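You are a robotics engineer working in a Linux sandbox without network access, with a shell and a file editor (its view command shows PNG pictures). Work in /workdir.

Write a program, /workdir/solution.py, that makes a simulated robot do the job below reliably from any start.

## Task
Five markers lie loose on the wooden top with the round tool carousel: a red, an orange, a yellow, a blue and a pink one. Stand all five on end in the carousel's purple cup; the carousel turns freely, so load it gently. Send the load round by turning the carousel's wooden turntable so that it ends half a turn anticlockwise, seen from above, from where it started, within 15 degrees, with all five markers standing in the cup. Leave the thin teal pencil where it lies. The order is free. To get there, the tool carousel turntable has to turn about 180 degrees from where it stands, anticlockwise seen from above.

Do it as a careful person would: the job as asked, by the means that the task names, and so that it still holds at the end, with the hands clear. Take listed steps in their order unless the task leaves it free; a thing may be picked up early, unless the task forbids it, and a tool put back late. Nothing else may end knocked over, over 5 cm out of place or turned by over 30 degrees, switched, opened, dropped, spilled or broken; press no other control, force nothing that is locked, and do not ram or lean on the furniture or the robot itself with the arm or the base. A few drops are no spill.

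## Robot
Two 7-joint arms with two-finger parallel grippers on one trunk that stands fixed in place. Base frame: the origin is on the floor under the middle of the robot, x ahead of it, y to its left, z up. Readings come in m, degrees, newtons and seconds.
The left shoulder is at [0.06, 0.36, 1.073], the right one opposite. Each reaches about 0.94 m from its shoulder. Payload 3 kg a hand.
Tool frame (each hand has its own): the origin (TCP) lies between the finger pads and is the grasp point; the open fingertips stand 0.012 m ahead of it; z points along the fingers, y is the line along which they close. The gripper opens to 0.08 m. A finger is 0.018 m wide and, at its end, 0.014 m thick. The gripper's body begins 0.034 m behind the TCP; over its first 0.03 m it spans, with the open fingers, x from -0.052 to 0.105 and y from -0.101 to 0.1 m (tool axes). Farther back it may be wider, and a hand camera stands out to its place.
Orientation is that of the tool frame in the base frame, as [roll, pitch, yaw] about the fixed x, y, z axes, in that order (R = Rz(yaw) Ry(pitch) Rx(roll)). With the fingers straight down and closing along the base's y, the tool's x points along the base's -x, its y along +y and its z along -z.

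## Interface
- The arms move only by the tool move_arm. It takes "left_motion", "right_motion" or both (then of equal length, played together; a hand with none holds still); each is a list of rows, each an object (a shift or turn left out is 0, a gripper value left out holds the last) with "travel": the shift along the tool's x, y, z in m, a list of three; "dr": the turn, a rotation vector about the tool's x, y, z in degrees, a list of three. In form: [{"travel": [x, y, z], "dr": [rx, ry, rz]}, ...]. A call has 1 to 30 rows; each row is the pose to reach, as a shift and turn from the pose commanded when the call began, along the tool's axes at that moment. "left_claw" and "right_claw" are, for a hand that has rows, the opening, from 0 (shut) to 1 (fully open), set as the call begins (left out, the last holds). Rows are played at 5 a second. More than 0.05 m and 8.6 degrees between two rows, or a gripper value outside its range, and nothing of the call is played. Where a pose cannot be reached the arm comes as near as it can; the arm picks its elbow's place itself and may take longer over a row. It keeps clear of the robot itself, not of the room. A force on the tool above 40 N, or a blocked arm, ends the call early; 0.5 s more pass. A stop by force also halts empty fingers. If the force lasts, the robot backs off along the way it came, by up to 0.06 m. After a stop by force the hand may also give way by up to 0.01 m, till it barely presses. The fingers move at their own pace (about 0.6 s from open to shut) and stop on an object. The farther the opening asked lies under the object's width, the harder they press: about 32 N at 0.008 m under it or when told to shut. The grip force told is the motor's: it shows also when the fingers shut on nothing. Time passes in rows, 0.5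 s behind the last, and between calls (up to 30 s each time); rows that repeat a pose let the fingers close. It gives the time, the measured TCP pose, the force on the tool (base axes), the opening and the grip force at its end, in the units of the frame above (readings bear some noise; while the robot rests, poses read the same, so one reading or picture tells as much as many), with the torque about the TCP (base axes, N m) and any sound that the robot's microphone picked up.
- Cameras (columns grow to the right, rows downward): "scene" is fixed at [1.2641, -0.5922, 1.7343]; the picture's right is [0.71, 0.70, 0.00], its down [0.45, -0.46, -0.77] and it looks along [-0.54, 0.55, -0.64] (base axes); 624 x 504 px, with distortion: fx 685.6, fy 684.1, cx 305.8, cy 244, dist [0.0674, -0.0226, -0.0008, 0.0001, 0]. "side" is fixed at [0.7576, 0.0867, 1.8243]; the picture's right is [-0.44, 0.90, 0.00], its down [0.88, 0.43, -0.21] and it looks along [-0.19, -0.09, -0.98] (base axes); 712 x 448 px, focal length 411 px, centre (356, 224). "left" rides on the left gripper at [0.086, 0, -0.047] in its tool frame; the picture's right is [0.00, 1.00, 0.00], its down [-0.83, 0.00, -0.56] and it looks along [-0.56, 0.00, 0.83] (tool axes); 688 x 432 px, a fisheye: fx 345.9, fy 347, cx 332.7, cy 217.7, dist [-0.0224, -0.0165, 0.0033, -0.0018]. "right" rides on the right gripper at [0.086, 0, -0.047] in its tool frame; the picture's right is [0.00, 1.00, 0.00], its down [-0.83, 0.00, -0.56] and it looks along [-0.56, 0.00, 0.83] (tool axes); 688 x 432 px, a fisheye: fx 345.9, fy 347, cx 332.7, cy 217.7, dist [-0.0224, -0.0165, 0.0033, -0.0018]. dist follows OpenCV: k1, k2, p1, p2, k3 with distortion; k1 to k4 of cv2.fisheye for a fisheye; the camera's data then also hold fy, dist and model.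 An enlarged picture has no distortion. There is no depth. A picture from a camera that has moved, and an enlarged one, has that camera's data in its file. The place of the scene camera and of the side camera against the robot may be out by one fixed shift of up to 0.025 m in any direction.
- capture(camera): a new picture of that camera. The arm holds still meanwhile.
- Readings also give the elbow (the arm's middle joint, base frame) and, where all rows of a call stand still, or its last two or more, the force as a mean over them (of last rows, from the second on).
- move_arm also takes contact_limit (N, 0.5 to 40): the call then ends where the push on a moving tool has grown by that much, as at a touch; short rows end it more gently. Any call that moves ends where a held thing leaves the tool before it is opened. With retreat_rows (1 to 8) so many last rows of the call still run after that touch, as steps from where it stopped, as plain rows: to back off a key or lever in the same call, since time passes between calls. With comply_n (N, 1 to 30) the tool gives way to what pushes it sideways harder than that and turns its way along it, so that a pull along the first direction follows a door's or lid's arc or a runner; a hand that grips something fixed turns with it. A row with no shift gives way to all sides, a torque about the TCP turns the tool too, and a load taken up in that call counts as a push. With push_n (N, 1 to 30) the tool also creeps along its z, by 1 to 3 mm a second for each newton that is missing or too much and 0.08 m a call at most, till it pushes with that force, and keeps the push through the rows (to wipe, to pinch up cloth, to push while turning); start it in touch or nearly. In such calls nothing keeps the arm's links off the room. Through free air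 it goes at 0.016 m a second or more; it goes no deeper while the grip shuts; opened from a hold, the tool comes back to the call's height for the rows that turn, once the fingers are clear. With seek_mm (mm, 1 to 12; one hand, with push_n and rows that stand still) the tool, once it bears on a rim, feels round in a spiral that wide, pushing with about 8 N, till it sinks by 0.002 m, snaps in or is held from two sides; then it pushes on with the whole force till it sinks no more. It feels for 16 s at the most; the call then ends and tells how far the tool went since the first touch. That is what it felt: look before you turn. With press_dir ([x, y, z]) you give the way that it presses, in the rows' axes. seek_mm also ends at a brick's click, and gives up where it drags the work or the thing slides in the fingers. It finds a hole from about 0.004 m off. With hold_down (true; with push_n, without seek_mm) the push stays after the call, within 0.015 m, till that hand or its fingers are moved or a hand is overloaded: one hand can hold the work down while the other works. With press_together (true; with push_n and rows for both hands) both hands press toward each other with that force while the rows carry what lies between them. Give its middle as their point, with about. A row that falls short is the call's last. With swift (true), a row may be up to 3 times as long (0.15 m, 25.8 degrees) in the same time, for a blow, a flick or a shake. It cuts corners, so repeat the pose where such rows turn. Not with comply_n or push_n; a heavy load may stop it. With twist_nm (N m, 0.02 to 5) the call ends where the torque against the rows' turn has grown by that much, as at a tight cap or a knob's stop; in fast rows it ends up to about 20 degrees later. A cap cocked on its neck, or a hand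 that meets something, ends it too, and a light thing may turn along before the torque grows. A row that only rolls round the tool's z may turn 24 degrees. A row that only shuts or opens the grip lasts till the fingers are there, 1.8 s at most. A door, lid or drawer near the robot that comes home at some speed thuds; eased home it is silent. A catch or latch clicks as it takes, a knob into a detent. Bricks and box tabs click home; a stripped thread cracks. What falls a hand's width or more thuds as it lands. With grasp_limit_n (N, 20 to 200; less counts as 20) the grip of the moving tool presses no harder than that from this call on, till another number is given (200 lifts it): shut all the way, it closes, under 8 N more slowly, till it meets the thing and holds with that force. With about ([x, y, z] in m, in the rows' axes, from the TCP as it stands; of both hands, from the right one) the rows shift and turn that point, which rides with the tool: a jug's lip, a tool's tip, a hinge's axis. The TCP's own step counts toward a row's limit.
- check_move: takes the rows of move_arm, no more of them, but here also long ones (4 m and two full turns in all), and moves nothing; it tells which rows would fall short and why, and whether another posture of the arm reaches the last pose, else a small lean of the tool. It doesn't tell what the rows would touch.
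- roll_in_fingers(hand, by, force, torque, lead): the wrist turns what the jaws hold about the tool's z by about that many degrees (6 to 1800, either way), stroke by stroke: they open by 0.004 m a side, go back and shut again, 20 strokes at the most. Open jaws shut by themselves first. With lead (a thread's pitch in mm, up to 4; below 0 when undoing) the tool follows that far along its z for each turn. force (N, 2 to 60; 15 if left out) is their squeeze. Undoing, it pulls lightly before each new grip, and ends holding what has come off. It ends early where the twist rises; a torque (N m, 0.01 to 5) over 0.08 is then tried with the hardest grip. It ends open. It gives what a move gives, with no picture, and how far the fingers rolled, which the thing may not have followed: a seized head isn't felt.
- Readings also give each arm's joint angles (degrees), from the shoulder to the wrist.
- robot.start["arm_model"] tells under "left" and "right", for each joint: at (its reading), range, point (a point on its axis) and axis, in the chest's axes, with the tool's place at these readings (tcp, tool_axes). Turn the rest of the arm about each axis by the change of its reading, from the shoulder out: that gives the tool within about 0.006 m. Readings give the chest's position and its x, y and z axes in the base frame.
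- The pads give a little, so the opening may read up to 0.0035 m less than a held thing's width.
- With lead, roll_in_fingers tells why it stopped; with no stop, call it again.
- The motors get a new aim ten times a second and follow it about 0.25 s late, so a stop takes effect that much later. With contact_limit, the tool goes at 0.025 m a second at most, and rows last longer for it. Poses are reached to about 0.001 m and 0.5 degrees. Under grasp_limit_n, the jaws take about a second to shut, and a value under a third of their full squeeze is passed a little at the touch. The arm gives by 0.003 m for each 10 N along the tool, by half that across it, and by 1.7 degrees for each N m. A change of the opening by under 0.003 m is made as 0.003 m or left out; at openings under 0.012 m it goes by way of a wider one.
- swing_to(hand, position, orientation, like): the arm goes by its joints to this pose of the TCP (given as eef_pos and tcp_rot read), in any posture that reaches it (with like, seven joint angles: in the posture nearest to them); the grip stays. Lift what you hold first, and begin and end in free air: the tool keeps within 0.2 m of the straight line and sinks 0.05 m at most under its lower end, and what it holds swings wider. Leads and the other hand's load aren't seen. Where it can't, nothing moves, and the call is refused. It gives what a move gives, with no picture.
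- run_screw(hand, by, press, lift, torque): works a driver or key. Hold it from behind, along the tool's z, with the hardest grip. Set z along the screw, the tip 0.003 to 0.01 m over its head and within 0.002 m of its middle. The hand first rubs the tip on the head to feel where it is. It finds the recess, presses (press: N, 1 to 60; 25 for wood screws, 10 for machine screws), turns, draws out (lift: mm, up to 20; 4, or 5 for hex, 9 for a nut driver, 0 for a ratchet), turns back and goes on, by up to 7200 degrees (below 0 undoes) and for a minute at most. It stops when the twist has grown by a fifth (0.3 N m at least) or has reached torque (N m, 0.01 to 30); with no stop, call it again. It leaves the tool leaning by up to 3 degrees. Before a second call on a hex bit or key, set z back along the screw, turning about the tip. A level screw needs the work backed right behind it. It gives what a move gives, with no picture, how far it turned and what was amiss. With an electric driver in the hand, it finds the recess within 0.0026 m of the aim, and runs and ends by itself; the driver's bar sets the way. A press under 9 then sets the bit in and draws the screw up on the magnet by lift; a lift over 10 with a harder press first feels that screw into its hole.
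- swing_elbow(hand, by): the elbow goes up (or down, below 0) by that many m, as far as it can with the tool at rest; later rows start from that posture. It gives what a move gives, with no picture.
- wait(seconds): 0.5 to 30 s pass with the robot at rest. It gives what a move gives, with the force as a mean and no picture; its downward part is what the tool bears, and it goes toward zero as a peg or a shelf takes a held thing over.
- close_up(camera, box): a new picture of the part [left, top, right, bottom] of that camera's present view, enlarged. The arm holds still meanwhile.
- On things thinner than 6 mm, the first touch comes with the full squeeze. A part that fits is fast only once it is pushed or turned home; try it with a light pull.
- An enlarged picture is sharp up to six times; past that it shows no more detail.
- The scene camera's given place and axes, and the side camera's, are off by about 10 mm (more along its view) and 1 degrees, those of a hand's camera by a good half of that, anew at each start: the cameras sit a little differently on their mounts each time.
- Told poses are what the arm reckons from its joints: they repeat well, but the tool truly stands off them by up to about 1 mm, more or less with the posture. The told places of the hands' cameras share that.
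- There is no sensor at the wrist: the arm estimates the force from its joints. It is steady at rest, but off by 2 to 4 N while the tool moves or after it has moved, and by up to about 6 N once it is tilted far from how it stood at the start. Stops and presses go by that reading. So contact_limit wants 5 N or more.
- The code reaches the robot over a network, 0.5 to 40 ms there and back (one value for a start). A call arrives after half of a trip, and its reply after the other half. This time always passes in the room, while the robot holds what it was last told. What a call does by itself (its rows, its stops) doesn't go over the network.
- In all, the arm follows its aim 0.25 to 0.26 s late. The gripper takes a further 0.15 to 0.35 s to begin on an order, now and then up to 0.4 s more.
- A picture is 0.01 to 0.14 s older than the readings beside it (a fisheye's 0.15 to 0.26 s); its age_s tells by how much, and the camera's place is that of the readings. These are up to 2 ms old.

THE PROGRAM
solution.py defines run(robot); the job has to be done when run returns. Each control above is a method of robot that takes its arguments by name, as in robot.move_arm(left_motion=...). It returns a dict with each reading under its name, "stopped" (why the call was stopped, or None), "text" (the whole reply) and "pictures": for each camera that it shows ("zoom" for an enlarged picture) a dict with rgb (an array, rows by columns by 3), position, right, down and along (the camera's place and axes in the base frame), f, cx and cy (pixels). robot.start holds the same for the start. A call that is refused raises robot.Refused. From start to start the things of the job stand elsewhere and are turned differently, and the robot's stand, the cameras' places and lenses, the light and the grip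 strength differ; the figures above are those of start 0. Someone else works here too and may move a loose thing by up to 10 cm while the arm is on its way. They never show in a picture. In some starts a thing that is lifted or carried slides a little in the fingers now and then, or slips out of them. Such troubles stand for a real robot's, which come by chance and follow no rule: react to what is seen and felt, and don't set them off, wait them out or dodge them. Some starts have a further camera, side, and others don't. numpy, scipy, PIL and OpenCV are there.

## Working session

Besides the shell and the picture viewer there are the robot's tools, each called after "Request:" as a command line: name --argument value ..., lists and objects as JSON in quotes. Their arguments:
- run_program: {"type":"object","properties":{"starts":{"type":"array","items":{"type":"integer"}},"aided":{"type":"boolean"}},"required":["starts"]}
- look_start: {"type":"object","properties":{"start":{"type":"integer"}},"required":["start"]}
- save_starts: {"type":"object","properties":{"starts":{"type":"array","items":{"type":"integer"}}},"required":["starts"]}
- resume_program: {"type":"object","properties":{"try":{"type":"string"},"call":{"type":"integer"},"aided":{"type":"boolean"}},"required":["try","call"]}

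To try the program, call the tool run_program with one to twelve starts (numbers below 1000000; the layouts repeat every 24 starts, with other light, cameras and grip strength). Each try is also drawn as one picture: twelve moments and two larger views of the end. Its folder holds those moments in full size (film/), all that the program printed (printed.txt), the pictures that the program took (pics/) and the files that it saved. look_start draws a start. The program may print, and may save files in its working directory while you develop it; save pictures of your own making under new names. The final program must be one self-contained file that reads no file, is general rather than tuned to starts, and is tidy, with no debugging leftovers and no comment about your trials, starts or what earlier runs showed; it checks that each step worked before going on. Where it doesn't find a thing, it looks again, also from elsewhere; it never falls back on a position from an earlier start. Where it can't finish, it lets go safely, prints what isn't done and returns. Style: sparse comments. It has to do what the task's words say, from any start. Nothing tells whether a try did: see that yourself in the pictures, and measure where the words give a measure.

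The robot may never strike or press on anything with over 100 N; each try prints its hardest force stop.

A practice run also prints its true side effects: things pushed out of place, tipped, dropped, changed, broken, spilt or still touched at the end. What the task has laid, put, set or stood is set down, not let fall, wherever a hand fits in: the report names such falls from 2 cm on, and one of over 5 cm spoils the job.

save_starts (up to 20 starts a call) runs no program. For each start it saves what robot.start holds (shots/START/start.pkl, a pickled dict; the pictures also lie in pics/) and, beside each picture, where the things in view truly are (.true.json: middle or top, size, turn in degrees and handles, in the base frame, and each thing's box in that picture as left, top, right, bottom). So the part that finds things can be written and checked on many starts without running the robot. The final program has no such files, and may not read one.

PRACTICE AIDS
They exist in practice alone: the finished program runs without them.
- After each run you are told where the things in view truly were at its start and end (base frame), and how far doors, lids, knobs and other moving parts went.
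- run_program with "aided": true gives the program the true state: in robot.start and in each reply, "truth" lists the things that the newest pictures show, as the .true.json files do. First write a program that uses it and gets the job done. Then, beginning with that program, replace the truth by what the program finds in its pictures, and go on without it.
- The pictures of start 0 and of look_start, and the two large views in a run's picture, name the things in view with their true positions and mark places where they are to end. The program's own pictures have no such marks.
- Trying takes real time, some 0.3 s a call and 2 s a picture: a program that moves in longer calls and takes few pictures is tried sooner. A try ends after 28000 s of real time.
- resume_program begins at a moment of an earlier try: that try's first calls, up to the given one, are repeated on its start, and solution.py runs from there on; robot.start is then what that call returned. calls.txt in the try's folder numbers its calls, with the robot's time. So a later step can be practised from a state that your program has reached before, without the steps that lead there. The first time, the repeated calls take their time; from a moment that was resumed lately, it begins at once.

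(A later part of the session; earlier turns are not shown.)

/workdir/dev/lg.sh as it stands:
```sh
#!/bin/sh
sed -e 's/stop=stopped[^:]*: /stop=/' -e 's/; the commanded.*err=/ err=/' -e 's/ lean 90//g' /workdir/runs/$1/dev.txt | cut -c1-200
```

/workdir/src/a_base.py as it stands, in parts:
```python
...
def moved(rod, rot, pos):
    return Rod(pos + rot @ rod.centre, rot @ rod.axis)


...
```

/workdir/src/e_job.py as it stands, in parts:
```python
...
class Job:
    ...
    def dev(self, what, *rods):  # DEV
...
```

Request:
run_program --starts '[12,13,14,15,16,17]' --aided true

```text
start 12: the program ran to its end; ended at 308 s after 196 calls; force stops 0; side effects: none; picture: runs/021_start12/film.png
truly, at the start (base frame, m): marker middle [0.598, -0.169, 0.856], turned -93.0 degrees; empty carousel cup top [0.48, -0.11, 0.88], turned 0.0 degrees; marker middle [0.731, -0.153, 0.856], turned 7.0 degrees; marker middle [0.806, -0.064, 0.856], turned -9.0 degrees; marker middle [0.674, 0.033, 0.856], turned 34.0 degrees; marker middle [0.69, 0.1, 0.856], turned 180.0 degrees; tool carousel turntable middle [0.481, -0.041, 0.892], turned to 0.0 degrees (shut 0.0, open 360.0); eyelet press lever middle [0.759, 0.264, 1.143], turned to -0.0 degrees (shut 0.0, open 80.0); eyelet press ram middle [0.72, 0.3, 0.968], slid to -0.0 (shut -0.001, open 0.036); leather tag middle [0.61, 0.425, 0.851], turned -91.0 degrees; leather tag middle [0.675, 0.425, 0.851], turned -92.0 degrees; leather tag middle [0.74, 0.426, 0.851], turned -92.0 degrees; colored pencil middle [0.88, 0.0, 0.853], turned 180.0 degrees; reds drawer middle [0.505, -0.09, 0.738], slid to 0.0 (shut 0.0, open 0.256)
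truly, at the end (base frame, m): marker middle [0.467, 0.003, 0.949], turned -142.0 degrees; empty carousel cup top [0.481, 0.023, 0.88], turned 179.0 degrees; marker middle [0.457, 0.028, 0.949], turned -1.0 degrees; marker middle [0.503, 0.033, 0.949], turned -156.0 degrees; marker middle [0.478, 0.047, 0.949], turned 96.0 degrees; marker middle [0.496, 0.004, 0.949], turned -43.0 degrees; tool carousel turntable middle [0.479, -0.046, 0.892], turned to 178.9 degrees (shut 0.0, open 360.0); eyelet press lever middle [0.759, 0.264, 1.143], turned to -0.0 degrees (shut 0.0, open 80.0); eyelet press ram middle [0.72, 0.3, 0.968], slid to -0.0 (shut -0.001, open 0.036)
truly, parts that move: tool carousel turntable turns from 0 (shut) to 360 (open) degrees: 0 at the start, 0 to 178.9 on the way, 178.9 at the end; eyelet press lever turns from 0 (shut) to 80 (open) degrees: -0 at the start, -0 to -0 on the way, -0 at the end; eyelet press ram slides from -1 (shut) to 36 (open) mm: -0 at the start, -0 to -0 on the way, -0 at the end; reds drawer slides from 0 (shut) to 256 (open) mm: 0 at the start, 0 to 0 on the way, 0 at the end; yellows drawer slides from 0 (shut) to 256 (open) mm: 0 at the start, 0 to 0 on the way, 0 at the end; tracing drawer slides from 0 (shut) to 256 (open) mm: 0 at the start, 0 to 0 on the way, 0 at the end; greens drawer slides from 0 (shut) to 256 (open) mm: 0 at the start, 0 to 0 on the way, 0 at the end; prints drawer slides from 0 (shut) to 256 (open) mm: 0 at the start, 0 to 0 on the way, 0 at the end
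Done.

start 13: the program ran to its end; ended at 298 s after 186 calls; force stops 0; side effects: none; picture: runs/021_start13/film.png
truly, at the start (base frame, m): marker middle [0.634, -0.19, 0.856], turned -20.0 degrees; empty carousel cup top [0.522, -0.11, 0.88], turned 0.0 degrees; marker middle [0.699, -0.113, 0.856], turned -12.0 degrees; marker middle [0.7, -0.017, 0.856], turned -16.0 degrees; marker middle [0.731, 0.054, 0.856], turned 177.0 degrees; marker middle [0.732, 0.1, 0.856], turned 180.0 degrees; tool carousel turntable middle [0.523, -0.041, 0.892], turned to 0.0 degrees (shut 0.0, open 360.0); eyelet press lever middle [0.759, 0.264, 1.143], turned to -0.0 degrees (shut 0.0, open 80.0); eyelet press ram middle [0.72, 0.3, 0.968], slid to -0.0 (shut -0.001, open 0.036); leather tag middle [0.61, 0.425, 0.851], turned -91.0 degrees; leather tag middle [0.675, 0.425, 0.851], turned -92.0 degrees; leather tag middle [0.74, 0.426, 0.851], turned -92.0 degrees; reds drawer middle [0.505, -0.09, 0.738], slid to 0.0 (shut 0.0, open 0.256)
truly, at the end (base frame, m): marker middle [0.511, 0.005, 0.949], turned -111.0 degrees; empty carousel cup top [0.523, 0.026, 0.88], turned 179.0 degrees; marker middle [0.5, 0.035, 0.949], turned 143.0 degrees; marker middle [0.528, 0.049, 0.949], turned 75.0 degrees; marker middle [0.546, 0.025, 0.949], turned 169.0 degrees; marker middle [0.539, 0.008, 0.949], turned -47.0 degrees; tool carousel turntable middle [0.522, -0.043, 0.892], turned to 179.5 degrees (shut 0.0, open 360.0); eyelet press lever middle [0.759, 0.264, 1.143], turned to -0.0 degrees (shut 0.0, open 80.0)
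truly, parts that move: tool carousel turntable turns from 0 (shut) to 360 (open) degrees: 0 at the start, 0 to 179.5 on the way, 179.5 at the end; eyelet press lever turns from 0 (shut) to 80 (open) degrees: -0 at the start, -0 to -0 on the way, -0 at the end; eyelet press ram slides from -1 (shut) to 36 (open) mm: -0 at the start, -0 to -0 on the way, -0 at the end; reds drawer slides from 0 (shut) to 256 (open) mm: 0 at the start, 0 to 0 on the way, 0 at the end; yellows drawer slides from 0 (shut) to 256 (open) mm: 0 at the start, 0 to 0 on the way, 0 at the end; tracing drawer slides from 0 (shut) to 256 (open) mm: 0 at the start, 0 to 0 on the way, 0 at the end; prints drawer slides from 0 (shut) to 256 (open) mm: 0 at the start, 0 to 0 on the way, 0 at the end; greens drawer slides from 0 (shut) to 256 (open) mm: 0 at the start, 0 to 0 on the way, 0 at the end
Done.

start 14: the program ran to its end; ended at 396 s after 244 calls; force stops 0; side effects: none; picture: runs/021_start14/film.png
truly, at the start (base frame, m): marker middle [0.63, -0.195, 0.856], turned 176.0 degrees; empty carousel cup top [0.515, -0.11, 0.88], turned 0.0 degrees; marker middle [0.817, -0.165, 0.856], turned -5.0 degrees; marker middle [0.768, -0.063, 0.856], turned -170.0 degrees; marker middle [0.704, 0.023, 0.856], turned -139.0 degrees; marker middle [0.817, 0.126, 0.856], turned 173.0 degrees; tool carousel turntable middle [0.516, -0.041, 0.892], turned to 0.0 degrees (shut 0.0, open 360.0); eyelet press lever middle [0.759, 0.264, 1.143], turned to -0.0 degrees (shut 0.0, open 80.0); eyelet press ram middle [0.72, 0.3, 0.968], slid to -0.0 (shut -0.001, open 0.036); leather tag middle [0.61, 0.425, 0.851], turned -91.0 degrees; reds drawer middle [0.505, -0.09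, 0.738], slid to 0.0 (shut 0.0, open 0.256); leather tag middle [0.675, 0.425, 0.851], turned -92.0 degrees; leather tag middle [0.74, 0.426, 0.851], turned -92.0 degrees
truly, at the end (base frame, m): marker middle [0.494, 0.037, 0.949], turned -36.0 degrees; empty carousel cup top [0.515, 0.026, 0.88], turned 180.0 degrees; marker middle [0.501, 0.006, 0.949], turned 55.0 degrees; marker middle [0.539, 0.027, 0.949], turned 178.0 degrees; marker middle [0.527, 0.005, 0.949], turned 111.0 degrees; marker middle [0.513, 0.05, 0.949], turned -76.0 degrees; tool carousel turntable middle [0.514, -0.043, 0.892], turned to 179.8 degrees (shut 0.0, open 360.0); eyelet press lever middle [0.759, 0.264, 1.143], turned to -0.0 degrees (shut 0.0, open 80.0); eyelet press ram middle [0.72, 0.3, 0.968], slid to -0.0 (shut -0.001, open 0.036)
truly, parts that move: tool carousel turntable turns from 0 (shut) to 360 (open) degrees: 0 at the start, 0 to 179.8 on the way, 179.8 at the end; eyelet press lever turns from 0 (shut) to 80 (open) degrees: -0 at the start, -0 to -0 on the way, -0 at the end; eyelet press ram slides from -1 (shut) to 36 (open) mm: -0 at the start, -0 to -0 on the way, -0 at the end; reds drawer slides from 0 (shut) to 256 (open) mm: 0 at the start, 0 to 0 on the way, 0 at the end; yellows drawer slides from 0 (shut) to 256 (open) mm: 0 at the start, 0 to 0 on the way, 0 at the end; tracing drawer slides from 0 (shut) to 256 (open) mm: 0 at the start, 0 to 0 on the way, 0 at the end; prints drawer slides from 0 (shut) to 256 (open) mm: 0 at the start, 0 to 0 on the way, 0 at the end; greens drawer slides from 0 (shut) to 256 (open) mm: 0 at the start, 0 to 0 on the way, 0 at the end
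Done.

start 15: the program ran to its end; ended at 370 s after 214 calls; force stops 0; side effects: none; picture: runs/021_start15/film.png
truly, at the start (base frame, m): marker middle [0.678, -0.239, 0.856], turned 174.0 degrees; empty carousel cup top [0.485, -0.16, 0.88], turned 0.0 degrees; marker middle [0.753, -0.191, 0.856], turned 12.0 degrees; marker middle [0.66, -0.096, 0.856], turned 20.0 degrees; marker middle [0.72, -0.006, 0.856], turned 157.0 degrees; marker middle [0.659, 0.074, 0.856], turned -9.0 degrees; tool carousel turntable middle [0.486, -0.091, 0.892], turned to 0.0 degrees (shut 0.0, open 360.0); eyelet press lever middle [0.759, 0.214, 1.143], turned to -0.0 degrees (shut 0.0, open 80.0); eyelet press ram middle [0.72, 0.25, 0.968], slid to -0.0 (shut -0.001, open 0.036); leather tag middle [0.61, 0.375, 0.851], turned -91.0 degrees; leather tag middle [0.675, 0.375, 0.851], turned -92.0 degrees; reds drawer middle [0.505, -0.14, 0.738], slid to 0.0 (shut 0.0, open 0.256)
truly, at the end (base frame, m): marker middle [0.51, -0.03, 0.947], turned 153.0 degrees; empty carousel cup top [0.49, -0.025, 0.88], turned 177.0 degrees; marker middle [0.494, -0.048, 0.949], turned 107.0 degrees; marker middle [0.495, -0.011, 0.942], turned 35.0 degrees; marker middle [0.509, -0.017, 0.946], turned -20.0 degrees; marker middle [0.473, -0.043, 0.949], turned 46.0 degrees; tool carousel turntable middle [0.485, -0.093, 0.892], turned to 176.7 degrees (shut 0.0, open 360.0); eyelet press lever middle [0.759, 0.214, 1.143], turned to -0.0 degrees (shut 0.0, open 80.0)
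truly, parts that move: tool carousel turntable turns from 0 (shut) to 360 (open) degrees: 0 at the start, -1.3 to 176.7 on the way, 176.7 at the end; eyelet press lever turns from 0 (shut) to 80 (open) degrees: -0 at the start, -0 to -0 on the way, -0 at the end; eyelet press ram slides from -1 (shut) to 36 (open) mm: -0 at the start, -0 to -0 on the way, -0 at the end; reds drawer slides from 0 (shut) to 256 (open) mm: 0 at the start, 0 to 0 on the way, 0 at the end; yellows drawer slides from 0 (shut) to 256 (open) mm: 0 at the start, 0 to 0 on the way, 0 at the end; tracing drawer slides from 0 (shut) to 256 (open) mm: 0 at the start, 0 to 0 on the way, 0 at the end; prints drawer slides from 0 (shut) to 256 (open) mm: 0 at the start, 0 to 0 on the way, 0 at the end; stencils drawer slides from 0 (shut) to 256 (open) mm: 0 at the start, 0 to 0 on the way, 0 at the end
Done.

start 16: the program ran to its end; ended at 395 s after 252 calls; force stops 0; side effects: none; picture: runs/021_start16/film.png
truly, at the start (base frame, m): marker middle [0.731, -0.248, 0.856], turned 180.0 degrees; empty carousel cup top [0.55, -0.16, 0.88], turned 0.0 degrees; marker middle [0.76, -0.16, 0.856], turned 180.0 degrees; marker middle [0.837, -0.114, 0.856], turned -162.0 degrees; marker middle [0.76, -0.02, 0.856], turned 180.0 degrees; marker middle [0.745, 0.066, 0.856], turned -166.0 degrees; tool carousel turntable middle [0.551, -0.091, 0.892], turned to 0.0 degrees (shut 0.0, open 360.0); eyelet press lever middle [0.809, 0.214, 1.143], turned to -0.0 degrees (shut 0.0, open 80.0); eyelet press ram middle [0.77, 0.25, 0.968], slid to -0.0 (shut -0.001, open 0.036); leather tag middle [0.66, 0.375, 0.851], turned -91.0 degrees; leather tag middle [0.725,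 0.375, 0.851], turned -92.0 degrees; leather tag middle [0.79, 0.376, 0.851], turned -92.0 degrees
truly, at the end (base frame, m): marker middle [0.54, -0.044, 0.949], turned -121.0 degrees; empty carousel cup top [0.554, -0.025, 0.88], turned 177.0 degrees; marker middle [0.559, -0.001, 0.949], turned -119.0 degrees; marker middle [0.574, -0.012, 0.949], turned 27.0 degrees; marker middle [0.569, -0.044, 0.949], turned -48.0 degrees; marker middle [0.53, -0.023, 0.949], turned 177.0 degrees; tool carousel turntable middle [0.55, -0.093, 0.892], turned to 177.3 degrees (shut 0.0, open 360.0); eyelet press lever middle [0.809, 0.214, 1.143], turned to -0.0 degrees (shut 0.0, open 80.0)
truly, parts that move: tool carousel turntable turns from 0 (shut) to 360 (open) degrees: 0 at the start, -0.1 to 177.3 on the way, 177.3 at the end; eyelet press lever turns from 0 (shut) to 80 (open) degrees: -0 at the start, -0 to -0 on the way, -0 at the end; eyelet press ram slides from -1 (shut) to 36 (open) mm: -0 at the start, -0 to -0 on the way, -0 at the end; reds drawer slides from 0 (shut) to 256 (open) mm: 0 at the start, 0 to 0 on the way, 0 at the end; yellows drawer slides from 0 (shut) to 256 (open) mm: 0 at the start, 0 to 0 on the way, 0 at the end; tracing drawer slides from 0 (shut) to 256 (open) mm: 0 at the start, 0 to 0 on the way, 0 at the end; greens drawer slides from 0 (shut) to 256 (open) mm: 0 at the start, 0 to 0 on the way, 0 at the end; prints drawer slides from 0 (shut) to 256 (open) mm: 0 at the start, 0 to 0 on the way, 0 at the end
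Done.

start 17: the program ran to its end; ended at 351 s after 222 calls; force stops 0; side effects: none; picture: runs/021_start17/film.png
truly, at the start (base frame, m): marker middle [0.673, -0.14, 0.856], turned -15.0 degrees; empty carousel cup top [0.501, -0.06, 0.88], turned 0.0 degrees; marker middle [0.711, -0.06, 0.856], turned 180.0 degrees; marker middle [0.767, -0.001, 0.856], turned -9.0 degrees; marker middle [0.726, 0.082, 0.856], turned -7.0 degrees; marker middle [0.719, 0.132, 0.856], turned 8.0 degrees; tool carousel turntable middle [0.502, 0.009, 0.892], turned to 0.0 degrees (shut 0.0, open 360.0); eyelet press lever middle [0.759, 0.314, 1.143], turned to -0.0 degrees (shut 0.0, open 80.0); eyelet press ram middle [0.72, 0.35, 0.968], slid to -0.0 (shut -0.001, open 0.036); leather tag middle [0.61, 0.475, 0.851], turned -91.0 degrees; leather tag middle [0.675, 0.475, 0.851], turned -92.0 degrees; leather tag middle [0.74, 0.476, 0.851], turned -92.0 degrees; reds drawer middle [0.505, -0.04, 0.738], slid to 0.0 (shut 0.0, open 0.256); colored pencil middle [0.901, 0.05, 0.853], turned 180.0 degrees
truly, at the end (base frame, m): marker middle [0.491, 0.054, 0.949], turned -108.0 degrees; empty carousel cup top [0.501, 0.076, 0.88], turned -180.0 degrees; marker middle [0.477, 0.077, 0.949], turned 5.0 degrees; marker middle [0.5, 0.1, 0.949], turned 84.0 degrees; marker middle [0.523, 0.084, 0.949], turned 18.0 degrees; marker middle [0.517, 0.058, 0.949], turned -47.0 degrees; tool carousel turntable middle [0.5, 0.007, 0.892], turned to 180.2 degrees (shut 0.0, open 360.0); eyelet press lever middle [0.759, 0.314, 1.143], turned to -0.0 degrees (shut 0.0, open 80.0); eyelet press ram middle [0.72, 0.35, 0.968], slid to -0.0 (shut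 -0.001, open 0.036)
truly, parts that move: tool carousel turntable turns from 0 (shut) to 360 (open) degrees: 0 at the start, 0 to 180.2 on the way, 180.2 at the end; eyelet press lever turns from 0 (shut) to 80 (open) degrees: -0 at the start, -0 to -0 on the way, -0 at the end; eyelet press ram slides from -1 (shut) to 36 (open) mm: -0 at the start, -0 to -0 on the way, -0 at the end; reds drawer slides from 0 (shut) to 256 (open) mm: 0 at the start, 0 to 0 on the way, 0 at the end; yellows drawer slides from 0 (shut) to 256 (open) mm: 0 at the start, 0 to 0 on the way, 0 at the end; tracing drawer slides from 0 (shut) to 256 (open) mm: 0 at the start, 0 to 0 on the way, 0 at the end; prints drawer slides from 0 (shut) to 256 (open) mm: 0 at the start, 0 to 0 on the way, 0 at the end; stencils drawer slides from 0 (shut) to 256 (open) mm: 0 at the start, 0 to 0 on the way, 0 at the end
Done.
```

```bash
cd /workdir; for s in 12 13 14 15 16 17; do echo "-- $s"; sh dev/lg.sh 021_start$s | grep -E '==|!!|grip|hold moved|shifted' | sed -E 's/\[\[.*\]\] //; s/ err .*//; s/ open=0.032 drag=0.00//; s/F=\[[^,]*,[^,]*,/Fz/' | awk '{ if ($0 ~ /==/) printf "\n"; sub(/^\[[0-9]+ [0-9]+\] /,""); printf "%s | ", $0 }'; echo; done
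```

```text
-- 12

== red right B45 direct=True cost=0.2  | grip w=0.0123 N=16.8 Fz 0.8] z=0.4  | hold moved 4.2 w=0.0123  | 
== orange right B18 direct=True cost=0.7  | grip w=0.0123 N=17.4 Fz 2.1] z=0.6  | hold moved 3.5 w=0.0123  | 
== pink right A9 direct=True cost=1.2  | grip w=0.0123 N=16.7 Fz 0.3] z=0.5  | hold moved 0.8 w=0.0123  | 
== blue left A27 direct=True cost=0.6  | grip w=0.0123 N=16.8 Fz 1.8] z=0.7  | hold moved 3.6 w=0.0123  | 
== yellow left A9 direct=True cost=0.5  | grip w=0.0123 N=17.2 Fz 2.6] z=0.7  | hold moved 3.4 w=0.0119  | 
== stroke left 179 of 179 z=[ 0.  0. -1.]  |   yellow shifted 22  | 
-- 13

== red right B45 direct=True cost=0.2  | grip w=0.0122 N=18.6 Fz 2.8] z=0.2  | hold moved 1.0 w=0.0122  | 
== orange right B18 direct=True cost=0.6  | grip w=0.0122 N=17.2 Fz 2.0] z=0.2  | hold moved 1.8 w=0.0122  | 
== pink right A9 direct=True cost=1.0  | grip w=0.0122 N=15.3 Fz 0.4] z=0.3  | hold moved 2.1 w=0.0122  | 
== yellow right A9 direct=True cost=0.9  | grip w=0.0122 N=15.3 Fz 1.1] z=0.1  | hold moved 1.6 w=0.0122  | 
== blue left A0 direct=True cost=1.0  | grip w=0.0122 N=17.1 Fz -1.4] z=0.1  | hold moved 0.8 w=0.0122  | 
== stroke left 179 of 179 z=[ 0.  0. -1.]  | 
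-- 14

== orange right B45 direct=True cost=0.3  | grip w=0.0123 N=17.2 Fz -0.7] z=0.1  | hold moved 1.8 w=0.0123  | 
== red right B36 direct=True cost=0.2  | grip w=0.0123 N=17.4 Fz 0.6] z=0.5  | hold moved 2.1 w=0.0123  | 
== blue left A18 direct=True cost=0.7  | grip w=0.0123 N=17.8 Fz 2.9] z=0.8  | hold moved 1.9 w=0.012  | 
== yellow right B0 direct=False cost=1.4  | grip w=0.0123 N=17.0 Fz 3.7] z=0.5  | hold moved 4.2 w=0.012  | 
== yellow right B45 direct=True cost=0.1  | grip w=0.0123 N=16.5 Fz 1.6] z=0.4  | hold moved 0.5 w=0.0123  | 
== pink left A0 direct=False cost=1.8  | grip w=0.0123 N=18.1 Fz 4.4] z=0.7  | hold moved 3.6 w=0.012  | 
== pink right B45 direct=True cost=0.3  | grip w=0.0123 N=17.1 Fz 0.8] z=0.3  | hold moved 1.9 w=0.0123  | 
== stroke right 180 of 180 z=[-0. -0. -1.]  | 
-- 15

== red right B27 direct=True cost=0.6  | grip w=0.0122 N=17.0 Fz 1.3] z=-0.1  | hold moved 1.9 w=0.0122  | 
== yellow right B18 direct=True cost=0.6  | grip w=0.0122 N=16.4 Fz 1.3] z=-0.2  | hold moved 34.9 w=0.0122  |   red shifted 75  | 
== orange right A0 direct=False cost=1.2  | grip w=0.0122 N=16.6 Fz 0.4] z=0.2  | hold moved 7.5 w=0.0122  | 
== orange right B45 direct=True cost=0.1  | grip w=0.0122 N=16.5 Fz 0.5] z=-0.0  | hold moved 3.4 w=0.0122  | 
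== blue right A9 direct=True cost=0.9  | grip w=0.0122 N=16.3 Fz 1.8] z=-0.3  | hold moved 3.1 w=0.0122  | 
== pink right B0 direct=False cost=1.1  | grip w=0.0122 N=16.5 Fz 0.7] z=-0.0  | hold moved 9.4 w=0.0122  | 
== pink right B45 direct=True cost=0.0  | grip w=0.0122 N=16.2 Fz 1.5] z=-0.3  | hold moved 2.7 w=0.0122  | 
== stroke right 181 of 181 z=[-0. -0. -1.]  |   yellow shifted 61  | 
-- 16

== red right A18 direct=True cost=0.8  | grip w=0.0122 N=17.1 Fz 0.4] z=0.4  | hold moved 4.3 w=0.0122  | 
== pink right A9 direct=True cost=0.9  | grip w=0.0121 N=17.2 Fz 0.0] z=0.6  | hold moved 4.4 w=0.0121  | 
== blue right A6 direct=False cost=1.4  | grip w=0.0121 N=17.1 Fz -0.2] z=0.4  | hold moved 1.6 w=0.0121  | 
== blue right B45 direct=True cost=0.0  | grip w=0.0122 N=16.9 Fz 0.4] z=0.4  | hold moved 2.0 w=0.0122  | 
== orange right B12 direct=False cost=1.4  | grip w=0.0121 N=17.6 Fz -0.1] z=0.3  | hold moved 5.1 w=0.0121  | hold moved 4.2 w=0.0121  | 
== orange right B45 direct=True cost=0.0  | grip w=0.0122 N=17.0 Fz -0.7] z=-0.0  | hold moved 3.4 w=0.0122  | 
== yellow right A12 direct=False cost=1.4  | grip w=0.0122 N=16.8 Fz 0.1] z=0.3  | hold moved 6.4 w=0.0121  | 
== yellow right B45 direct=True cost=0.2  | grip w=0.0122 N=17.1 Fz -0.3] z=0.3  | hold moved 2.9 w=0.0122  | 
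== stroke right 180 of 180 z=[-0. -0. -1.]  | 
-- 17

== red right B27 direct=True cost=0.6  | grip w=0.0121 N=17.9 Fz 3.3] z=0.6  | hold moved 1.4 w=0.0122  | 
== orange right B0 direct=True cost=1.0  | grip w=0.0121 N=18.3 Fz 2.8] z=1.0  | hold moved 1.9 w=0.0121  | 
== pink left A9 direct=True cost=1.0  | grip w=0.0121 N=17.4 Fz 3.6] z=0.9  | hold moved 1.2 w=0.0121  | 
== blue left A0 direct=True cost=1.1  | grip w=0.0122 N=15.5 Fz 4.2] z=1.1  | hold moved 2.7 w=0.0117  |   orange shifted 27  | 
== yellow left A6 direct=False cost=1.3  | grip w=0.0122 N=15.1 Fz 4.3] z=0.9  | hold moved 4.6 w=0.0117  | 
== yellow right B45 direct=True cost=0.3  | grip w=0.0122 N=18.4 Fz 3.5] z=0.5  | hold moved 1.4 w=0.0122  | 
== stroke right 180 of 180 z=[-0. -0. -1.]  | 
```

```bash
cd /workdir && cat > dev/sm.sh <<'EOF'
#!/bin/sh
# short summary of runs: only what is out of the ordinary
for d in /workdir/runs/$1; do r=$(basename $d); echo "-- $r: $(grep -c '== [royb p].* direct' $d/dev.txt) moves, rolled $(grep -c 'hold moved.*w=0.010' $d/dev.txt)"; sh /workdir/dev/lg.sh $r | grep -E '!!|shifted|angle|hold moved [0-9][0-9]|drag=0.0[1-9]|drag=0.1|open=0.0[4-8]' | sed -E 's/\[\[.*\]\] //' | cut -c1-170; done
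EOF
chmod +x dev/sm.sh
```

```text
(no output)
```

Request:
run_program --starts '[18,19,20,21,23,2,6,7]' --aided true

```text
start 18: the program ran to its end; ended at 325 s after 207 calls; force stops 0; side effects: none; picture: runs/022_start18/film.png
truly, at the start (base frame, m): marker middle [0.745, -0.199, 0.856], turned 177.0 degrees; empty carousel cup top [0.482, -0.11, 0.88], turned 0.0 degrees; marker middle [0.787, -0.143, 0.856], turned 24.0 degrees; marker middle [0.692, -0.04, 0.856], turned 180.0 degrees; marker middle [0.692, 0.03, 0.856], turned 180.0 degrees; marker middle [0.761, 0.083, 0.856], turned -7.0 degrees; tool carousel turntable middle [0.483, -0.041, 0.892], turned to 0.0 degrees (shut 0.0, open 360.0); eyelet press lever middle [0.759, 0.264, 1.143], turned to -0.0 degrees (shut 0.0, open 80.0); eyelet press ram middle [0.72, 0.3, 0.968], slid to -0.0 (shut -0.001, open 0.036); leather tag middle [0.675, 0.425, 0.851], turned -92.0 degrees; leather tag middle [0.61, 0.425, 0.851], turned -91.0 degrees; leather tag middle [0.74, 0.426, 0.851], turned -92.0 degrees; colored pencil middle [0.882, 0.0, 0.853], turned 180.0 degrees; teaspoon middle [1.03, 0.21, 0.857], turned 180.0 degrees
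truly, at the end (base frame, m): marker middle [0.469, 0.036, 0.943], turned 102.0 degrees; empty carousel cup top [0.483, 0.026, 0.88], turned 180.0 degrees; marker middle [0.482, 0.045, 0.946], turned -121.0 degrees; marker middle [0.5, 0.033, 0.945], turned 150.0 degrees; marker middle [0.488, 0.011, 0.942], turned 75.0 degrees; marker middle [0.47, 0.015, 0.943], turned -1.0 degrees; tool carousel turntable middle [0.481, -0.043, 0.892], turned to 179.7 degrees (shut 0.0, open 360.0); eyelet press lever middle [0.759, 0.264, 1.143], turned to -0.0 degrees (shut 0.0, open 80.0); eyelet press ram middle [0.72, 0.3, 0.968], slid to -0.0 (shut -0.001, open 0.036)
truly, parts that move: tool carousel turntable turns from 0 (shut) to 360 (open) degrees: 0 at the start, -0.1 to 179.7 on the way, 179.7 at the end; eyelet press lever turns from 0 (shut) to 80 (open) degrees: -0 at the start, -0 to -0 on the way, -0 at the end; eyelet press ram slides from -1 (shut) to 36 (open) mm: -0 at the start, -0 to -0 on the way, -0 at the end; reds drawer slides from 0 (shut) to 256 (open) mm: 0 at the start, 0 to 0 on the way, 0 at the end; yellows drawer slides from 0 (shut) to 256 (open) mm: 0 at the start, 0 to 0 on the way, 0 at the end; tracing drawer slides from 0 (shut) to 256 (open) mm: 0 at the start, 0 to 0 on the way, 0 at the end; prints drawer slides from 0 (shut) to 256 (open) mm: 0 at the start, 0 to 0 on the way, 0 at the end; greens drawer slides from 0 (shut) to 256 (open) mm: 0 at the start, 0 to 0 on the way, 0 at the end
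Done.

start 19: the program ran to its end; ended at 324 s after 201 calls; force stops 0; side effects: none; picture: runs/022_start19/film.png
truly, at the start (base frame, m): marker middle [0.774, -0.23, 0.856], turned 180.0 degrees; empty carousel cup top [0.564, -0.16, 0.88], turned 0.0 degrees; marker middle [0.86, -0.171, 0.856], turned 172.0 degrees; marker middle [0.775, -0.102, 0.856], turned 179.0 degrees; marker middle [0.774, -0.047, 0.856], turned -172.0 degrees; marker middle [0.649, 0.062, 0.856], turned 10.0 degrees; tool carousel turntable middle [0.565, -0.091, 0.892], turned to 0.0 degrees (shut 0.0, open 360.0); eyelet press lever middle [0.759, 0.214, 1.143], turned to -0.0 degrees (shut 0.0, open 80.0); eyelet press ram middle [0.72, 0.25, 0.968], slid to -0.0 (shut -0.001, open 0.036); leather tag middle [0.61, 0.375, 0.851], turned -91.0 degrees; leather tag middle [0.675, 0.375, 0.851], turned -92.0 degrees; leather tag middle [0.74, 0.376, 0.851], turned -92.0 degrees; reds drawer middle [0.505, -0.14, 0.738], slid to 0.0 (shut 0.0, open 0.256); powdered card middle [0.635, 0.6, 0.85], turned -90.0 degrees
truly, at the end (base frame, m): marker middle [0.542, -0.028, 0.949], turned 21.0 degrees; empty carousel cup top [0.565, -0.024, 0.88], turned 179.0 degrees; marker middle [0.552, -0.045, 0.949], turned -107.0 degrees; marker middle [0.562, -0.001, 0.949], turned -73.0 degrees; marker middle [0.584, -0.01, 0.949], turned 39.0 degrees; marker middle [0.586, -0.036, 0.949], turned -44.0 degrees; tool carousel turntable middle [0.563, -0.093, 0.892], turned to 178.9 degrees (shut 0.0, open 360.0); eyelet press lever middle [0.759, 0.214, 1.143], turned to -0.0 degrees (shut 0.0, open 80.0)
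truly, parts that move: tool carousel turntable turns from 0 (shut) to 360 (open) degrees: 0 at the start, -0.1 to 178.9 on the way, 178.9 at the end; eyelet press lever turns from 0 (shut) to 80 (open) degrees: -0 at the start, -0 to -0 on the way, -0 at the end; eyelet press ram slides from -1 (shut) to 36 (open) mm: -0 at the start, -0 to -0 on the way, -0 at the end; reds drawer slides from 0 (shut) to 256 (open) mm: 0 at the start, 0 to 0 on the way, 0 at the end; yellows drawer slides from 0 (shut) to 256 (open) mm: 0 at the start, 0 to 0 on the way, 0 at the end; tracing drawer slides from 0 (shut) to 256 (open) mm: 0 at the start, 0 to 0 on the way, 0 at the end; prints drawer slides from 0 (shut) to 256 (open) mm: 0 at the start, 0 to 0 on the way, 0 at the end; stencils drawer slides from 0 (shut) to 256 (open) mm: 0 at the start, 0 to 0 on the way, 0 at the end
Done.

start 20: the program ran to its end; ended at 316 s after 199 calls; force stops 0; side effects: none; picture: runs/022_start20/film.png
truly, at the start (base frame, m): marker middle [0.659, -0.15, 0.856], turned -167.0 degrees; empty carousel cup top [0.48, -0.06, 0.88], turned 0.0 degrees; marker middle [0.666, -0.072, 0.856], turned 166.0 degrees; marker middle [0.805, 0.019, 0.856], turned 3.0 degrees; marker middle [0.736, 0.095, 0.856], turned 8.0 degrees; marker middle [0.748, 0.135, 0.856], turned -2.0 degrees; tool carousel turntable middle [0.481, 0.009, 0.892], turned to 0.0 degrees (shut 0.0, open 360.0); eyelet press lever middle [0.759, 0.314, 1.143], turned to -0.0 degrees (shut 0.0, open 80.0); eyelet press ram middle [0.72, 0.35, 0.968], slid to -0.0 (shut -0.001, open 0.036); leather tag middle [0.61, 0.475, 0.851], turned -91.0 degrees; leather tag middle [0.675, 0.475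, 0.851], turned -92.0 degrees; leather tag middle [0.74, 0.476, 0.851], turned -92.0 degrees; powdered card middle [0.635, 0.7, 0.85], turned -90.0 degrees; reds drawer middle [0.505, -0.04, 0.738], slid to 0.0 (shut 0.0, open 0.256)
truly, at the end (base frame, m): marker middle [0.467, 0.089, 0.945], turned -65.0 degrees; empty carousel cup top [0.48, 0.076, 0.88], turned 180.0 degrees; marker middle [0.479, 0.098, 0.948], turned -117.0 degrees; marker middle [0.491, 0.097, 0.949], turned -157.0 degrees; marker middle [0.5, 0.088, 0.949], turned -157.0 degrees; marker middle [0.469, 0.068, 0.942], turned 11.0 degrees; tool carousel turntable middle [0.479, 0.007, 0.892], turned to 179.9 degrees (shut 0.0, open 360.0); eyelet press lever middle [0.759, 0.314, 1.143], turned to -0.0 degrees (shut 0.0, open 80.0)
truly, parts that move: tool carousel turntable turns from 0 (shut) to 360 (open) degrees: 0 at the start, -0.6 to 179.9 on the way, 179.9 at the end; eyelet press lever turns from 0 (shut) to 80 (open) degrees: -0 at the start, -0 to -0 on the way, -0 at the end; eyelet press ram slides from -1 (shut) to 36 (open) mm: -0 at the start, -0 to -0 on the way, -0 at the end; reds drawer slides from 0 (shut) to 256 (open) mm: 0 at the start, 0 to 0 on the way, 0 at the end; yellows drawer slides from 0 (shut) to 256 (open) mm: 0 at the start, 0 to 0 on the way, 0 at the end; tracing drawer slides from 0 (shut) to 256 (open) mm: 0 at the start, 0 to 0 on the way, 0 at the end; prints drawer slides from 0 (shut) to 256 (open) mm: 0 at the start, 0 to 0 on the way, 0 at the end; greens drawer slides from 0 (shut) to 256 (open) mm: 0 at the start, 0 to 0 on the way, 0 at the end
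Done.

start 21: the program ran to its end; ended at 347 s after 206 calls; force stops 0; side effects: none; picture: runs/022_start21/film.png
truly, at the start (base frame, m): marker middle [0.68, -0.197, 0.856], turned -20.0 degrees; empty carousel cup top [0.45, -0.148, 0.88], turned 0.0 degrees; marker middle [0.684, -0.117, 0.856], turned -3.0 degrees; marker middle [0.689, -0.065, 0.856], turned 160.0 degrees; marker middle [0.667, 0.013, 0.856], turned -4.0 degrees; marker middle [0.644, 0.091, 0.856], turned 144.0 degrees; tool carousel turntable middle [0.451, -0.079, 0.892], turned to 0.0 degrees (shut 0.0, open 360.0); eyelet press lever middle [0.758, 0.264, 1.143], turned to -0.0 degrees (shut 0.0, open 80.0); eyelet press ram middle [0.72, 0.3, 0.968], slid to -0.0 (shut -0.001, open 0.036); leather tag middle [0.61, 0.425, 0.851], turned -91.0 degrees; reds drawer middle [0.505, -0.09, 0.738], slid to 0.0 (shut 0.0, open 0.256); leather tag middle [0.675, 0.425, 0.851], turned -92.0 degrees; leather tag middle [0.74, 0.426, 0.851], turned -92.0 degrees
truly, at the end (base frame, m): marker middle [0.447, -0.029, 0.944], turned -53.0 degrees; empty carousel cup top [0.449, -0.012, 0.88], turned -179.0 degrees; marker middle [0.436, 0.006, 0.948], turned 126.0 degrees; marker middle [0.472, -0.005, 0.949], turned -3.0 degrees; marker middle [0.464, 0.006, 0.948], turned 2.0 degrees; marker middle [0.466, -0.018, 0.944], turned 2.0 degrees; tool carousel turntable middle [0.45, -0.081, 0.892], turned to 180.9 degrees (shut 0.0, open 360.0); eyelet press lever middle [0.758, 0.264, 1.143], turned to -0.0 degrees (shut 0.0, open 80.0); eyelet press ram middle [0.72, 0.3, 0.968], slid to -0.0 (shut -0.001, open 0.036)
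truly, parts that move: tool carousel turntable turns from 0 (shut) to 360 (open) degrees: 0 at the start, 0 to 180.9 on the way, 180.9 at the end; eyelet press lever turns from 0 (shut) to 80 (open) degrees: -0 at the start, -0 to -0 on the way, -0 at the end; eyelet press ram slides from -1 (shut) to 36 (open) mm: -0 at the start, -0 to -0 on the way, -0 at the end; reds drawer slides from 0 (shut) to 256 (open) mm: 0 at the start, 0 to 0 on the way, 0 at the end; yellows drawer slides from 0 (shut) to 256 (open) mm: 0 at the start, 0 to 0 on the way, 0 at the end; tracing drawer slides from 0 (shut) to 256 (open) mm: 0 at the start, 0 to 0 on the way, 0 at the end; prints drawer slides from 0 (shut) to 256 (open) mm: 0 at the start, 0 to 0 on the way, 0 at the end; greens drawer slides from 0 (shut) to 256 (open) mm: 0 at the start, 0 to 0 on the way, 0 at the end
Done.

start 23: the program ran to its end; ended at 321 s after 196 calls; force stops 0; side effects: none; picture: runs/022_start23/film.png
truly, at the start (base frame, m): marker middle [0.654, -0.162, 0.856], turned -173.0 degrees; empty carousel cup top [0.366, -0.11, 0.88], turned 0.0 degrees; marker middle [0.508, -0.132, 0.856], turned 74.0 degrees; marker middle [0.614, -0.068, 0.856], turned -167.0 degrees; marker middle [0.61, 0.047, 0.856], turned -22.0 degrees; marker middle [0.576, 0.1, 0.856], turned -180.0 degrees; tool carousel turntable middle [0.367, -0.041, 0.892], turned to 0.0 degrees (shut 0.0, open 360.0); eyelet press lever middle [0.758, 0.264, 1.143], turned to -0.0 degrees (shut 0.0, open 80.0); eyelet press ram middle [0.72, 0.3, 0.968], slid to -0.0 (shut -0.001, open 0.036); leather tag middle [0.61, 0.425, 0.851], turned -91.0 degrees; colored pencil middle [0.766, 0.0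, 0.853], turned -180.0 degrees; leather tag middle [0.675, 0.425, 0.851], turned -92.0 degrees; leather tag middle [0.74, 0.426, 0.851], turned -92.0 degrees
truly, at the end (base frame, m): marker middle [0.367, 0.051, 0.949], turned 57.0 degrees; empty carousel cup top [0.366, 0.026, 0.88], turned -180.0 degrees; marker middle [0.345, 0.037, 0.949], turned -36.0 degrees; marker middle [0.381, 0.006, 0.949], turned 100.0 degrees; marker middle [0.38, 0.046, 0.949], turned 66.0 degrees; marker middle [0.355, 0.005, 0.949], turned 72.0 degrees; tool carousel turntable middle [0.365, -0.043, 0.892], turned to 180.1 degrees (shut 0.0, open 360.0); eyelet press lever middle [0.758, 0.264, 1.143], turned to -0.0 degrees (shut 0.0, open 80.0); eyelet press ram middle [0.72, 0.3, 0.968], slid to -0.0 (shut -0.001, open 0.036)
truly, parts that move: tool carousel turntable turns from 0 (shut) to 360 (open) degrees: 0 at the start, 0 to 180.1 on the way, 180.1 at the end; eyelet press lever turns from 0 (shut) to 80 (open) degrees: -0 at the start, -0 to -0 on the way, -0 at the end; eyelet press ram slides from -1 (shut) to 36 (open) mm: -0 at the start, -0 to -0 on the way, -0 at the end; reds drawer slides from 0 (shut) to 256 (open) mm: 0 at the start, 0 to 0 on the way, 0 at the end; yellows drawer slides from 0 (shut) to 256 (open) mm: 0 at the start, 0 to 0 on the way, 0 at the end; glue drawer slides from 0 (shut) to 352 (open) mm: 0 at the start, 0 to 0 on the way, 0 at the end; greens drawer slides from 0 (shut) to 256 (open) mm: 0 at the start, 0 to 0 on the way, 0 at the end; tracing drawer slides from 0 (shut) to 256 (open) mm: 0 at the start, 0 to 0 on the way, 0 at the end
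Done.

start 2: the program ran to its end; ended at 378 s after 238 calls; force stops 0; side effects: none; picture: runs/022_start2/film.png
truly, at the start (base frame, m): marker middle [0.837, -0.132, 0.856], turned 167.0 degrees; empty carousel cup top [0.602, -0.06, 0.88], turned 0.0 degrees; marker middle [0.803, -0.033, 0.856], turned 167.0 degrees; marker middle [0.812, 0.01, 0.856], turned 180.0 degrees; marker middle [0.81, 0.106, 0.856], turned -102.0 degrees; marker middle [0.921, 0.163, 0.856], turned -22.0 degrees; tool carousel turntable middle [0.603, 0.009, 0.892], turned to 0.0 degrees (shut 0.0, open 360.0); eyelet press lever middle [0.759, 0.314, 1.143], turned to -0.0 degrees (shut 0.0, open 80.0); eyelet press ram middle [0.72, 0.35, 0.968], slid to -0.0 (shut -0.001, open 0.036); leather tag middle [0.61, 0.475, 0.851], turned -91.0 degrees; leather tag middle [0.675, 0.475, 0.851], turned -92.0 degrees; leather tag middle [0.74, 0.476, 0.851], turned -92.0 degrees
truly, at the end (base frame, m): marker middle [0.584, 0.067, 0.949], turned -150.0 degrees; empty carousel cup top [0.602, 0.076, 0.88], turned -180.0 degrees; marker middle [0.581, 0.085, 0.949], turned -36.0 degrees; marker middle [0.625, 0.069, 0.949], turned 27.0 degrees; marker middle [0.617, 0.087, 0.944], turned 169.0 degrees; marker middle [0.596, 0.054, 0.948], turned 71.0 degrees; tool carousel turntable middle [0.602, 0.007, 0.892], turned to 180.3 degrees (shut 0.0, open 360.0); eyelet press lever middle [0.759, 0.314, 1.143], turned to -0.0 degrees (shut 0.0, open 80.0); eyelet press ram middle [0.72, 0.35, 0.968], slid to -0.0 (shut -0.001, open 0.036)
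truly, parts that move: tool carousel turntable turns from 0 (shut) to 360 (open) degrees: 0 at the start, 0 to 180.3 on the way, 180.3 at the end; eyelet press lever turns from 0 (shut) to 80 (open) degrees: -0 at the start, -0 to -0 on the way, -0 at the end; eyelet press ram slides from -1 (shut) to 36 (open) mm: -0 at the start, -0 to -0 on the way, -0 at the end; reds drawer slides from 0 (shut) to 256 (open) mm: 0 at the start, 0 to 0 on the way, 0 at the end; yellows drawer slides from 0 (shut) to 256 (open) mm: 0 at the start, 0 to 0 on the way, 0 at the end; tracing drawer slides from 0 (shut) to 256 (open) mm: 0 at the start, 0 to 0 on the way, 0 at the end; prints drawer slides from 0 (shut) to 256 (open) mm: 0 at the start, 0 to 0 on the way, 0 at the end; stencils drawer slides from 0 (shut) to 256 (open) mm: 0 at the start, 0 to 0 on the way, 0 at the end
Done.

start 6: the program ran to its end; ended at 359 s after 225 calls; force stops 0; side effects: none; picture: runs/022_start6/film.png
truly, at the start (base frame, m): marker middle [0.63, -0.12, 0.856], turned 7.0 degrees; empty carousel cup top [0.491, -0.06, 0.88], turned 0.0 degrees; marker middle [0.701, -0.06, 0.856], turned 180.0 degrees; marker middle [0.735, 0.0, 0.856], turned -170.0 degrees; marker middle [0.701, 0.08, 0.856], turned 180.0 degrees; marker middle [0.715, 0.139, 0.856], turned 159.0 degrees; tool carousel turntable middle [0.492, 0.009, 0.892], turned to 0.0 degrees (shut 0.0, open 360.0); eyelet press lever middle [0.759, 0.314, 1.143], turned to -0.0 degrees (shut 0.0, open 80.0); eyelet press ram middle [0.72, 0.35, 0.968], slid to -0.0 (shut -0.001, open 0.036); leather tag middle [0.61, 0.475, 0.851], turned -91.0 degrees; reds drawer middle [0.505, -0.04, 0.738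], slid to 0.0 (shut 0.0, open 0.256); leather tag middle [0.675, 0.475, 0.851], turned -92.0 degrees
truly, at the end (base frame, m): marker middle [0.482, 0.085, 0.942], turned 113.0 degrees; empty carousel cup top [0.493, 0.076, 0.88], turned 178.0 degrees; marker middle [0.504, 0.09, 0.944], turned -157.0 degrees; marker middle [0.47, 0.071, 0.949], turned -35.0 degrees; marker middle [0.503, 0.063, 0.943], turned 90.0 degrees; marker middle [0.486, 0.059, 0.944], turned -162.0 degrees; tool carousel turntable middle [0.49, 0.007, 0.892], turned to 178.0 degrees (shut 0.0, open 360.0); eyelet press lever middle [0.759, 0.314, 1.143], turned to -0.0 degrees (shut 0.0, open 80.0); eyelet press ram middle [0.72, 0.35, 0.968], slid to -0.0 (shut -0.001, open 0.036)
truly, parts that move: tool carousel turntable turns from 0 (shut) to 360 (open) degrees: 0 at the start, 0 to 178.1 on the way, 178 at the end; eyelet press lever turns from 0 (shut) to 80 (open) degrees: -0 at the start, -0 to -0 on the way, -0 at the end; eyelet press ram slides from -1 (shut) to 36 (open) mm: -0 at the start, -0 to -0 on the way, -0 at the end; reds drawer slides from 0 (shut) to 256 (open) mm: 0 at the start, 0 to 0 on the way, 0 at the end; yellows drawer slides from 0 (shut) to 256 (open) mm: 0 at the start, 0 to 0 on the way, 0 at the end; tracing drawer slides from 0 (shut) to 256 (open) mm: 0 at the start, 0 to 0 on the way, 0 at the end; prints drawer slides from 0 (shut) to 256 (open) mm: 0 at the start, 0 to 0 on the way, 0 at the end; greens drawer slides from 0 (shut) to 256 (open) mm: 0 at the start, 0 to 0 on the way, 0 at the end
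Done.

start 7: the program ran to its end; ended at 349 s after 220 calls; force stops 0; side effects: none; picture: runs/022_start7/film.png
truly, at the start (base frame, m): marker middle [0.727, -0.119, 0.856], turned 10.0 degrees; empty carousel cup top [0.541, -0.06, 0.88], turned 0.0 degrees; marker middle [0.729, -0.073, 0.856], turned -176.0 degrees; marker middle [0.751, 0.01, 0.856], turned 180.0 degrees; marker middle [0.809, 0.095, 0.856], turned -178.0 degrees; marker middle [0.751, 0.15, 0.856], turned 180.0 degrees; tool carousel turntable middle [0.542, 0.009, 0.892], turned to 0.0 degrees (shut 0.0, open 360.0); eyelet press lever middle [0.759, 0.314, 1.143], turned to -0.0 degrees (shut 0.0, open 80.0); eyelet press ram middle [0.72, 0.35, 0.968], slid to -0.0 (shut -0.001, open 0.036); leather tag middle [0.61, 0.475, 0.851], turned -91.0 degrees; leather tag middle [0.675, 0.475, 0.851], turned -92.0 degrees
truly, at the end (base frame, m): marker middle [0.528, 0.062, 0.943], turned -169.0 degrees; empty carousel cup top [0.537, 0.075, 0.88], turned -179.0 degrees; marker middle [0.548, 0.062, 0.943], turned 85.0 degrees; marker middle [0.538, 0.099, 0.949], turned -92.0 degrees; marker middle [0.524, 0.094, 0.949], turned 89.0 degrees; marker middle [0.517, 0.082, 0.947], turned 131.0 degrees; tool carousel turntable middle [0.538, 0.006, 0.892], turned to 180.8 degrees (shut 0.0, open 360.0); eyelet press lever middle [0.759, 0.314, 1.143], turned to -0.0 degrees (shut 0.0, open 80.0); eyelet press ram middle [0.72, 0.35, 0.968], slid to -0.0 (shut -0.001, open 0.036)
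truly, parts that move: tool carousel turntable turns from 0 (shut) to 360 (open) degrees: 0 at the start, -0.5 to 181 on the way, 180.8 at the end; eyelet press lever turns from 0 (shut) to 80 (open) degrees: -0 at the start, -0 to -0 on the way, -0 at the end; eyelet press ram slides from -1 (shut) to 36 (open) mm: -0 at the start, -0 to -0 on the way, -0 at the end; reds drawer slides from 0 (shut) to 256 (open) mm: 0 at the start, 0 to 0 on the way, 0 at the end; yellows drawer slides from 0 (shut) to 256 (open) mm: 0 at the start, 0 to 0 on the way, 0 at the end; tracing drawer slides from 0 (shut) to 256 (open) mm: 0 at the start, 0 to 0 on the way, 0 at the end; greens drawer slides from 0 (shut) to 256 (open) mm: 0 at the start, 0 to 0 on the way, 0 at the end
Done.
```

```bash
cd /workdir; dev/sm.sh '022*'
```

```text
-- 022_start18: 5 moves, rolled 0
[271 69]   blue shifted 21 
[271 69]   pink shifted 25 
[302 78]   red shifted 76 
[302 78]   orange shifted 56 
[302 78] !! yellow not in cup [0, 0, 0, 0, 0] 
[302 78]   yellow shifted False 
[302 78]   blue shifted 39 
[302 78]   pink shifted 64 
[308 83] !! yellow not on top 
-- 022_start19: 6 moves, rolled 0
-- 022_start2: 7 moves, rolled 3
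[137 38]   blue shifted 82 
[137 38] == yellow left B45 direct=False open=0.080 drag=0.03 cost=6.5 
   !! l t=172.6 stop=None err=[0.1 0.3 4.2] 0.2 F=[-3.4, 2.3, 6.6] w=0.011
   !! l t=176.8 stop=None err=[-0.1 -0.8 -4.1] 0.1 F=[-0.5, 1.1, 0.2] w=0.0209
[218 54]   yellow shifted 27 
[268 65] == orange right B26 direct=False open=0.080 drag=0.00 cost=3.9 
[339 81] angle 4.8 
-- 022_start20: 5 moves, rolled 0
[223 58] !! orange not in cup [0, 0, 0, 0, 0] 
[223 58]   orange shifted False 
[228 63] !! orange not on top 
[308 86]   red shifted 65 
[308 86]   orange shifted 49 
[308 86]   yellow shifted 34 
[308 86]   pink shifted 67 
-- 022_start21: 6 moves, rolled 2
[33 14] !! no route 
[310 76]   red shifted 21 
[339 85]   red shifted 51 
[339 85]   blue shifted 35 
[339 85]   pink shifted 66 
-- 022_start23: 5 moves, rolled 0
-- 022_start6: 6 moves, rolled 1
[237 59] angle 7.0 
[237 59]   red shifted 75 
[237 59]   orange shifted 61 
[237 59]   blue shifted 47 
[237 59]   pink shifted 52 
[320 76]   orange shifted 26 
[348 80] angle -1.7 
-- 022_start7: 6 moves, rolled 1
[236 58]   red shifted 65 
[236 58]   orange shifted 67 
[236 58]   pink shifted 38 
[341 83]   blue shifted 28 
[341 83]   pink shifted 25 
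```

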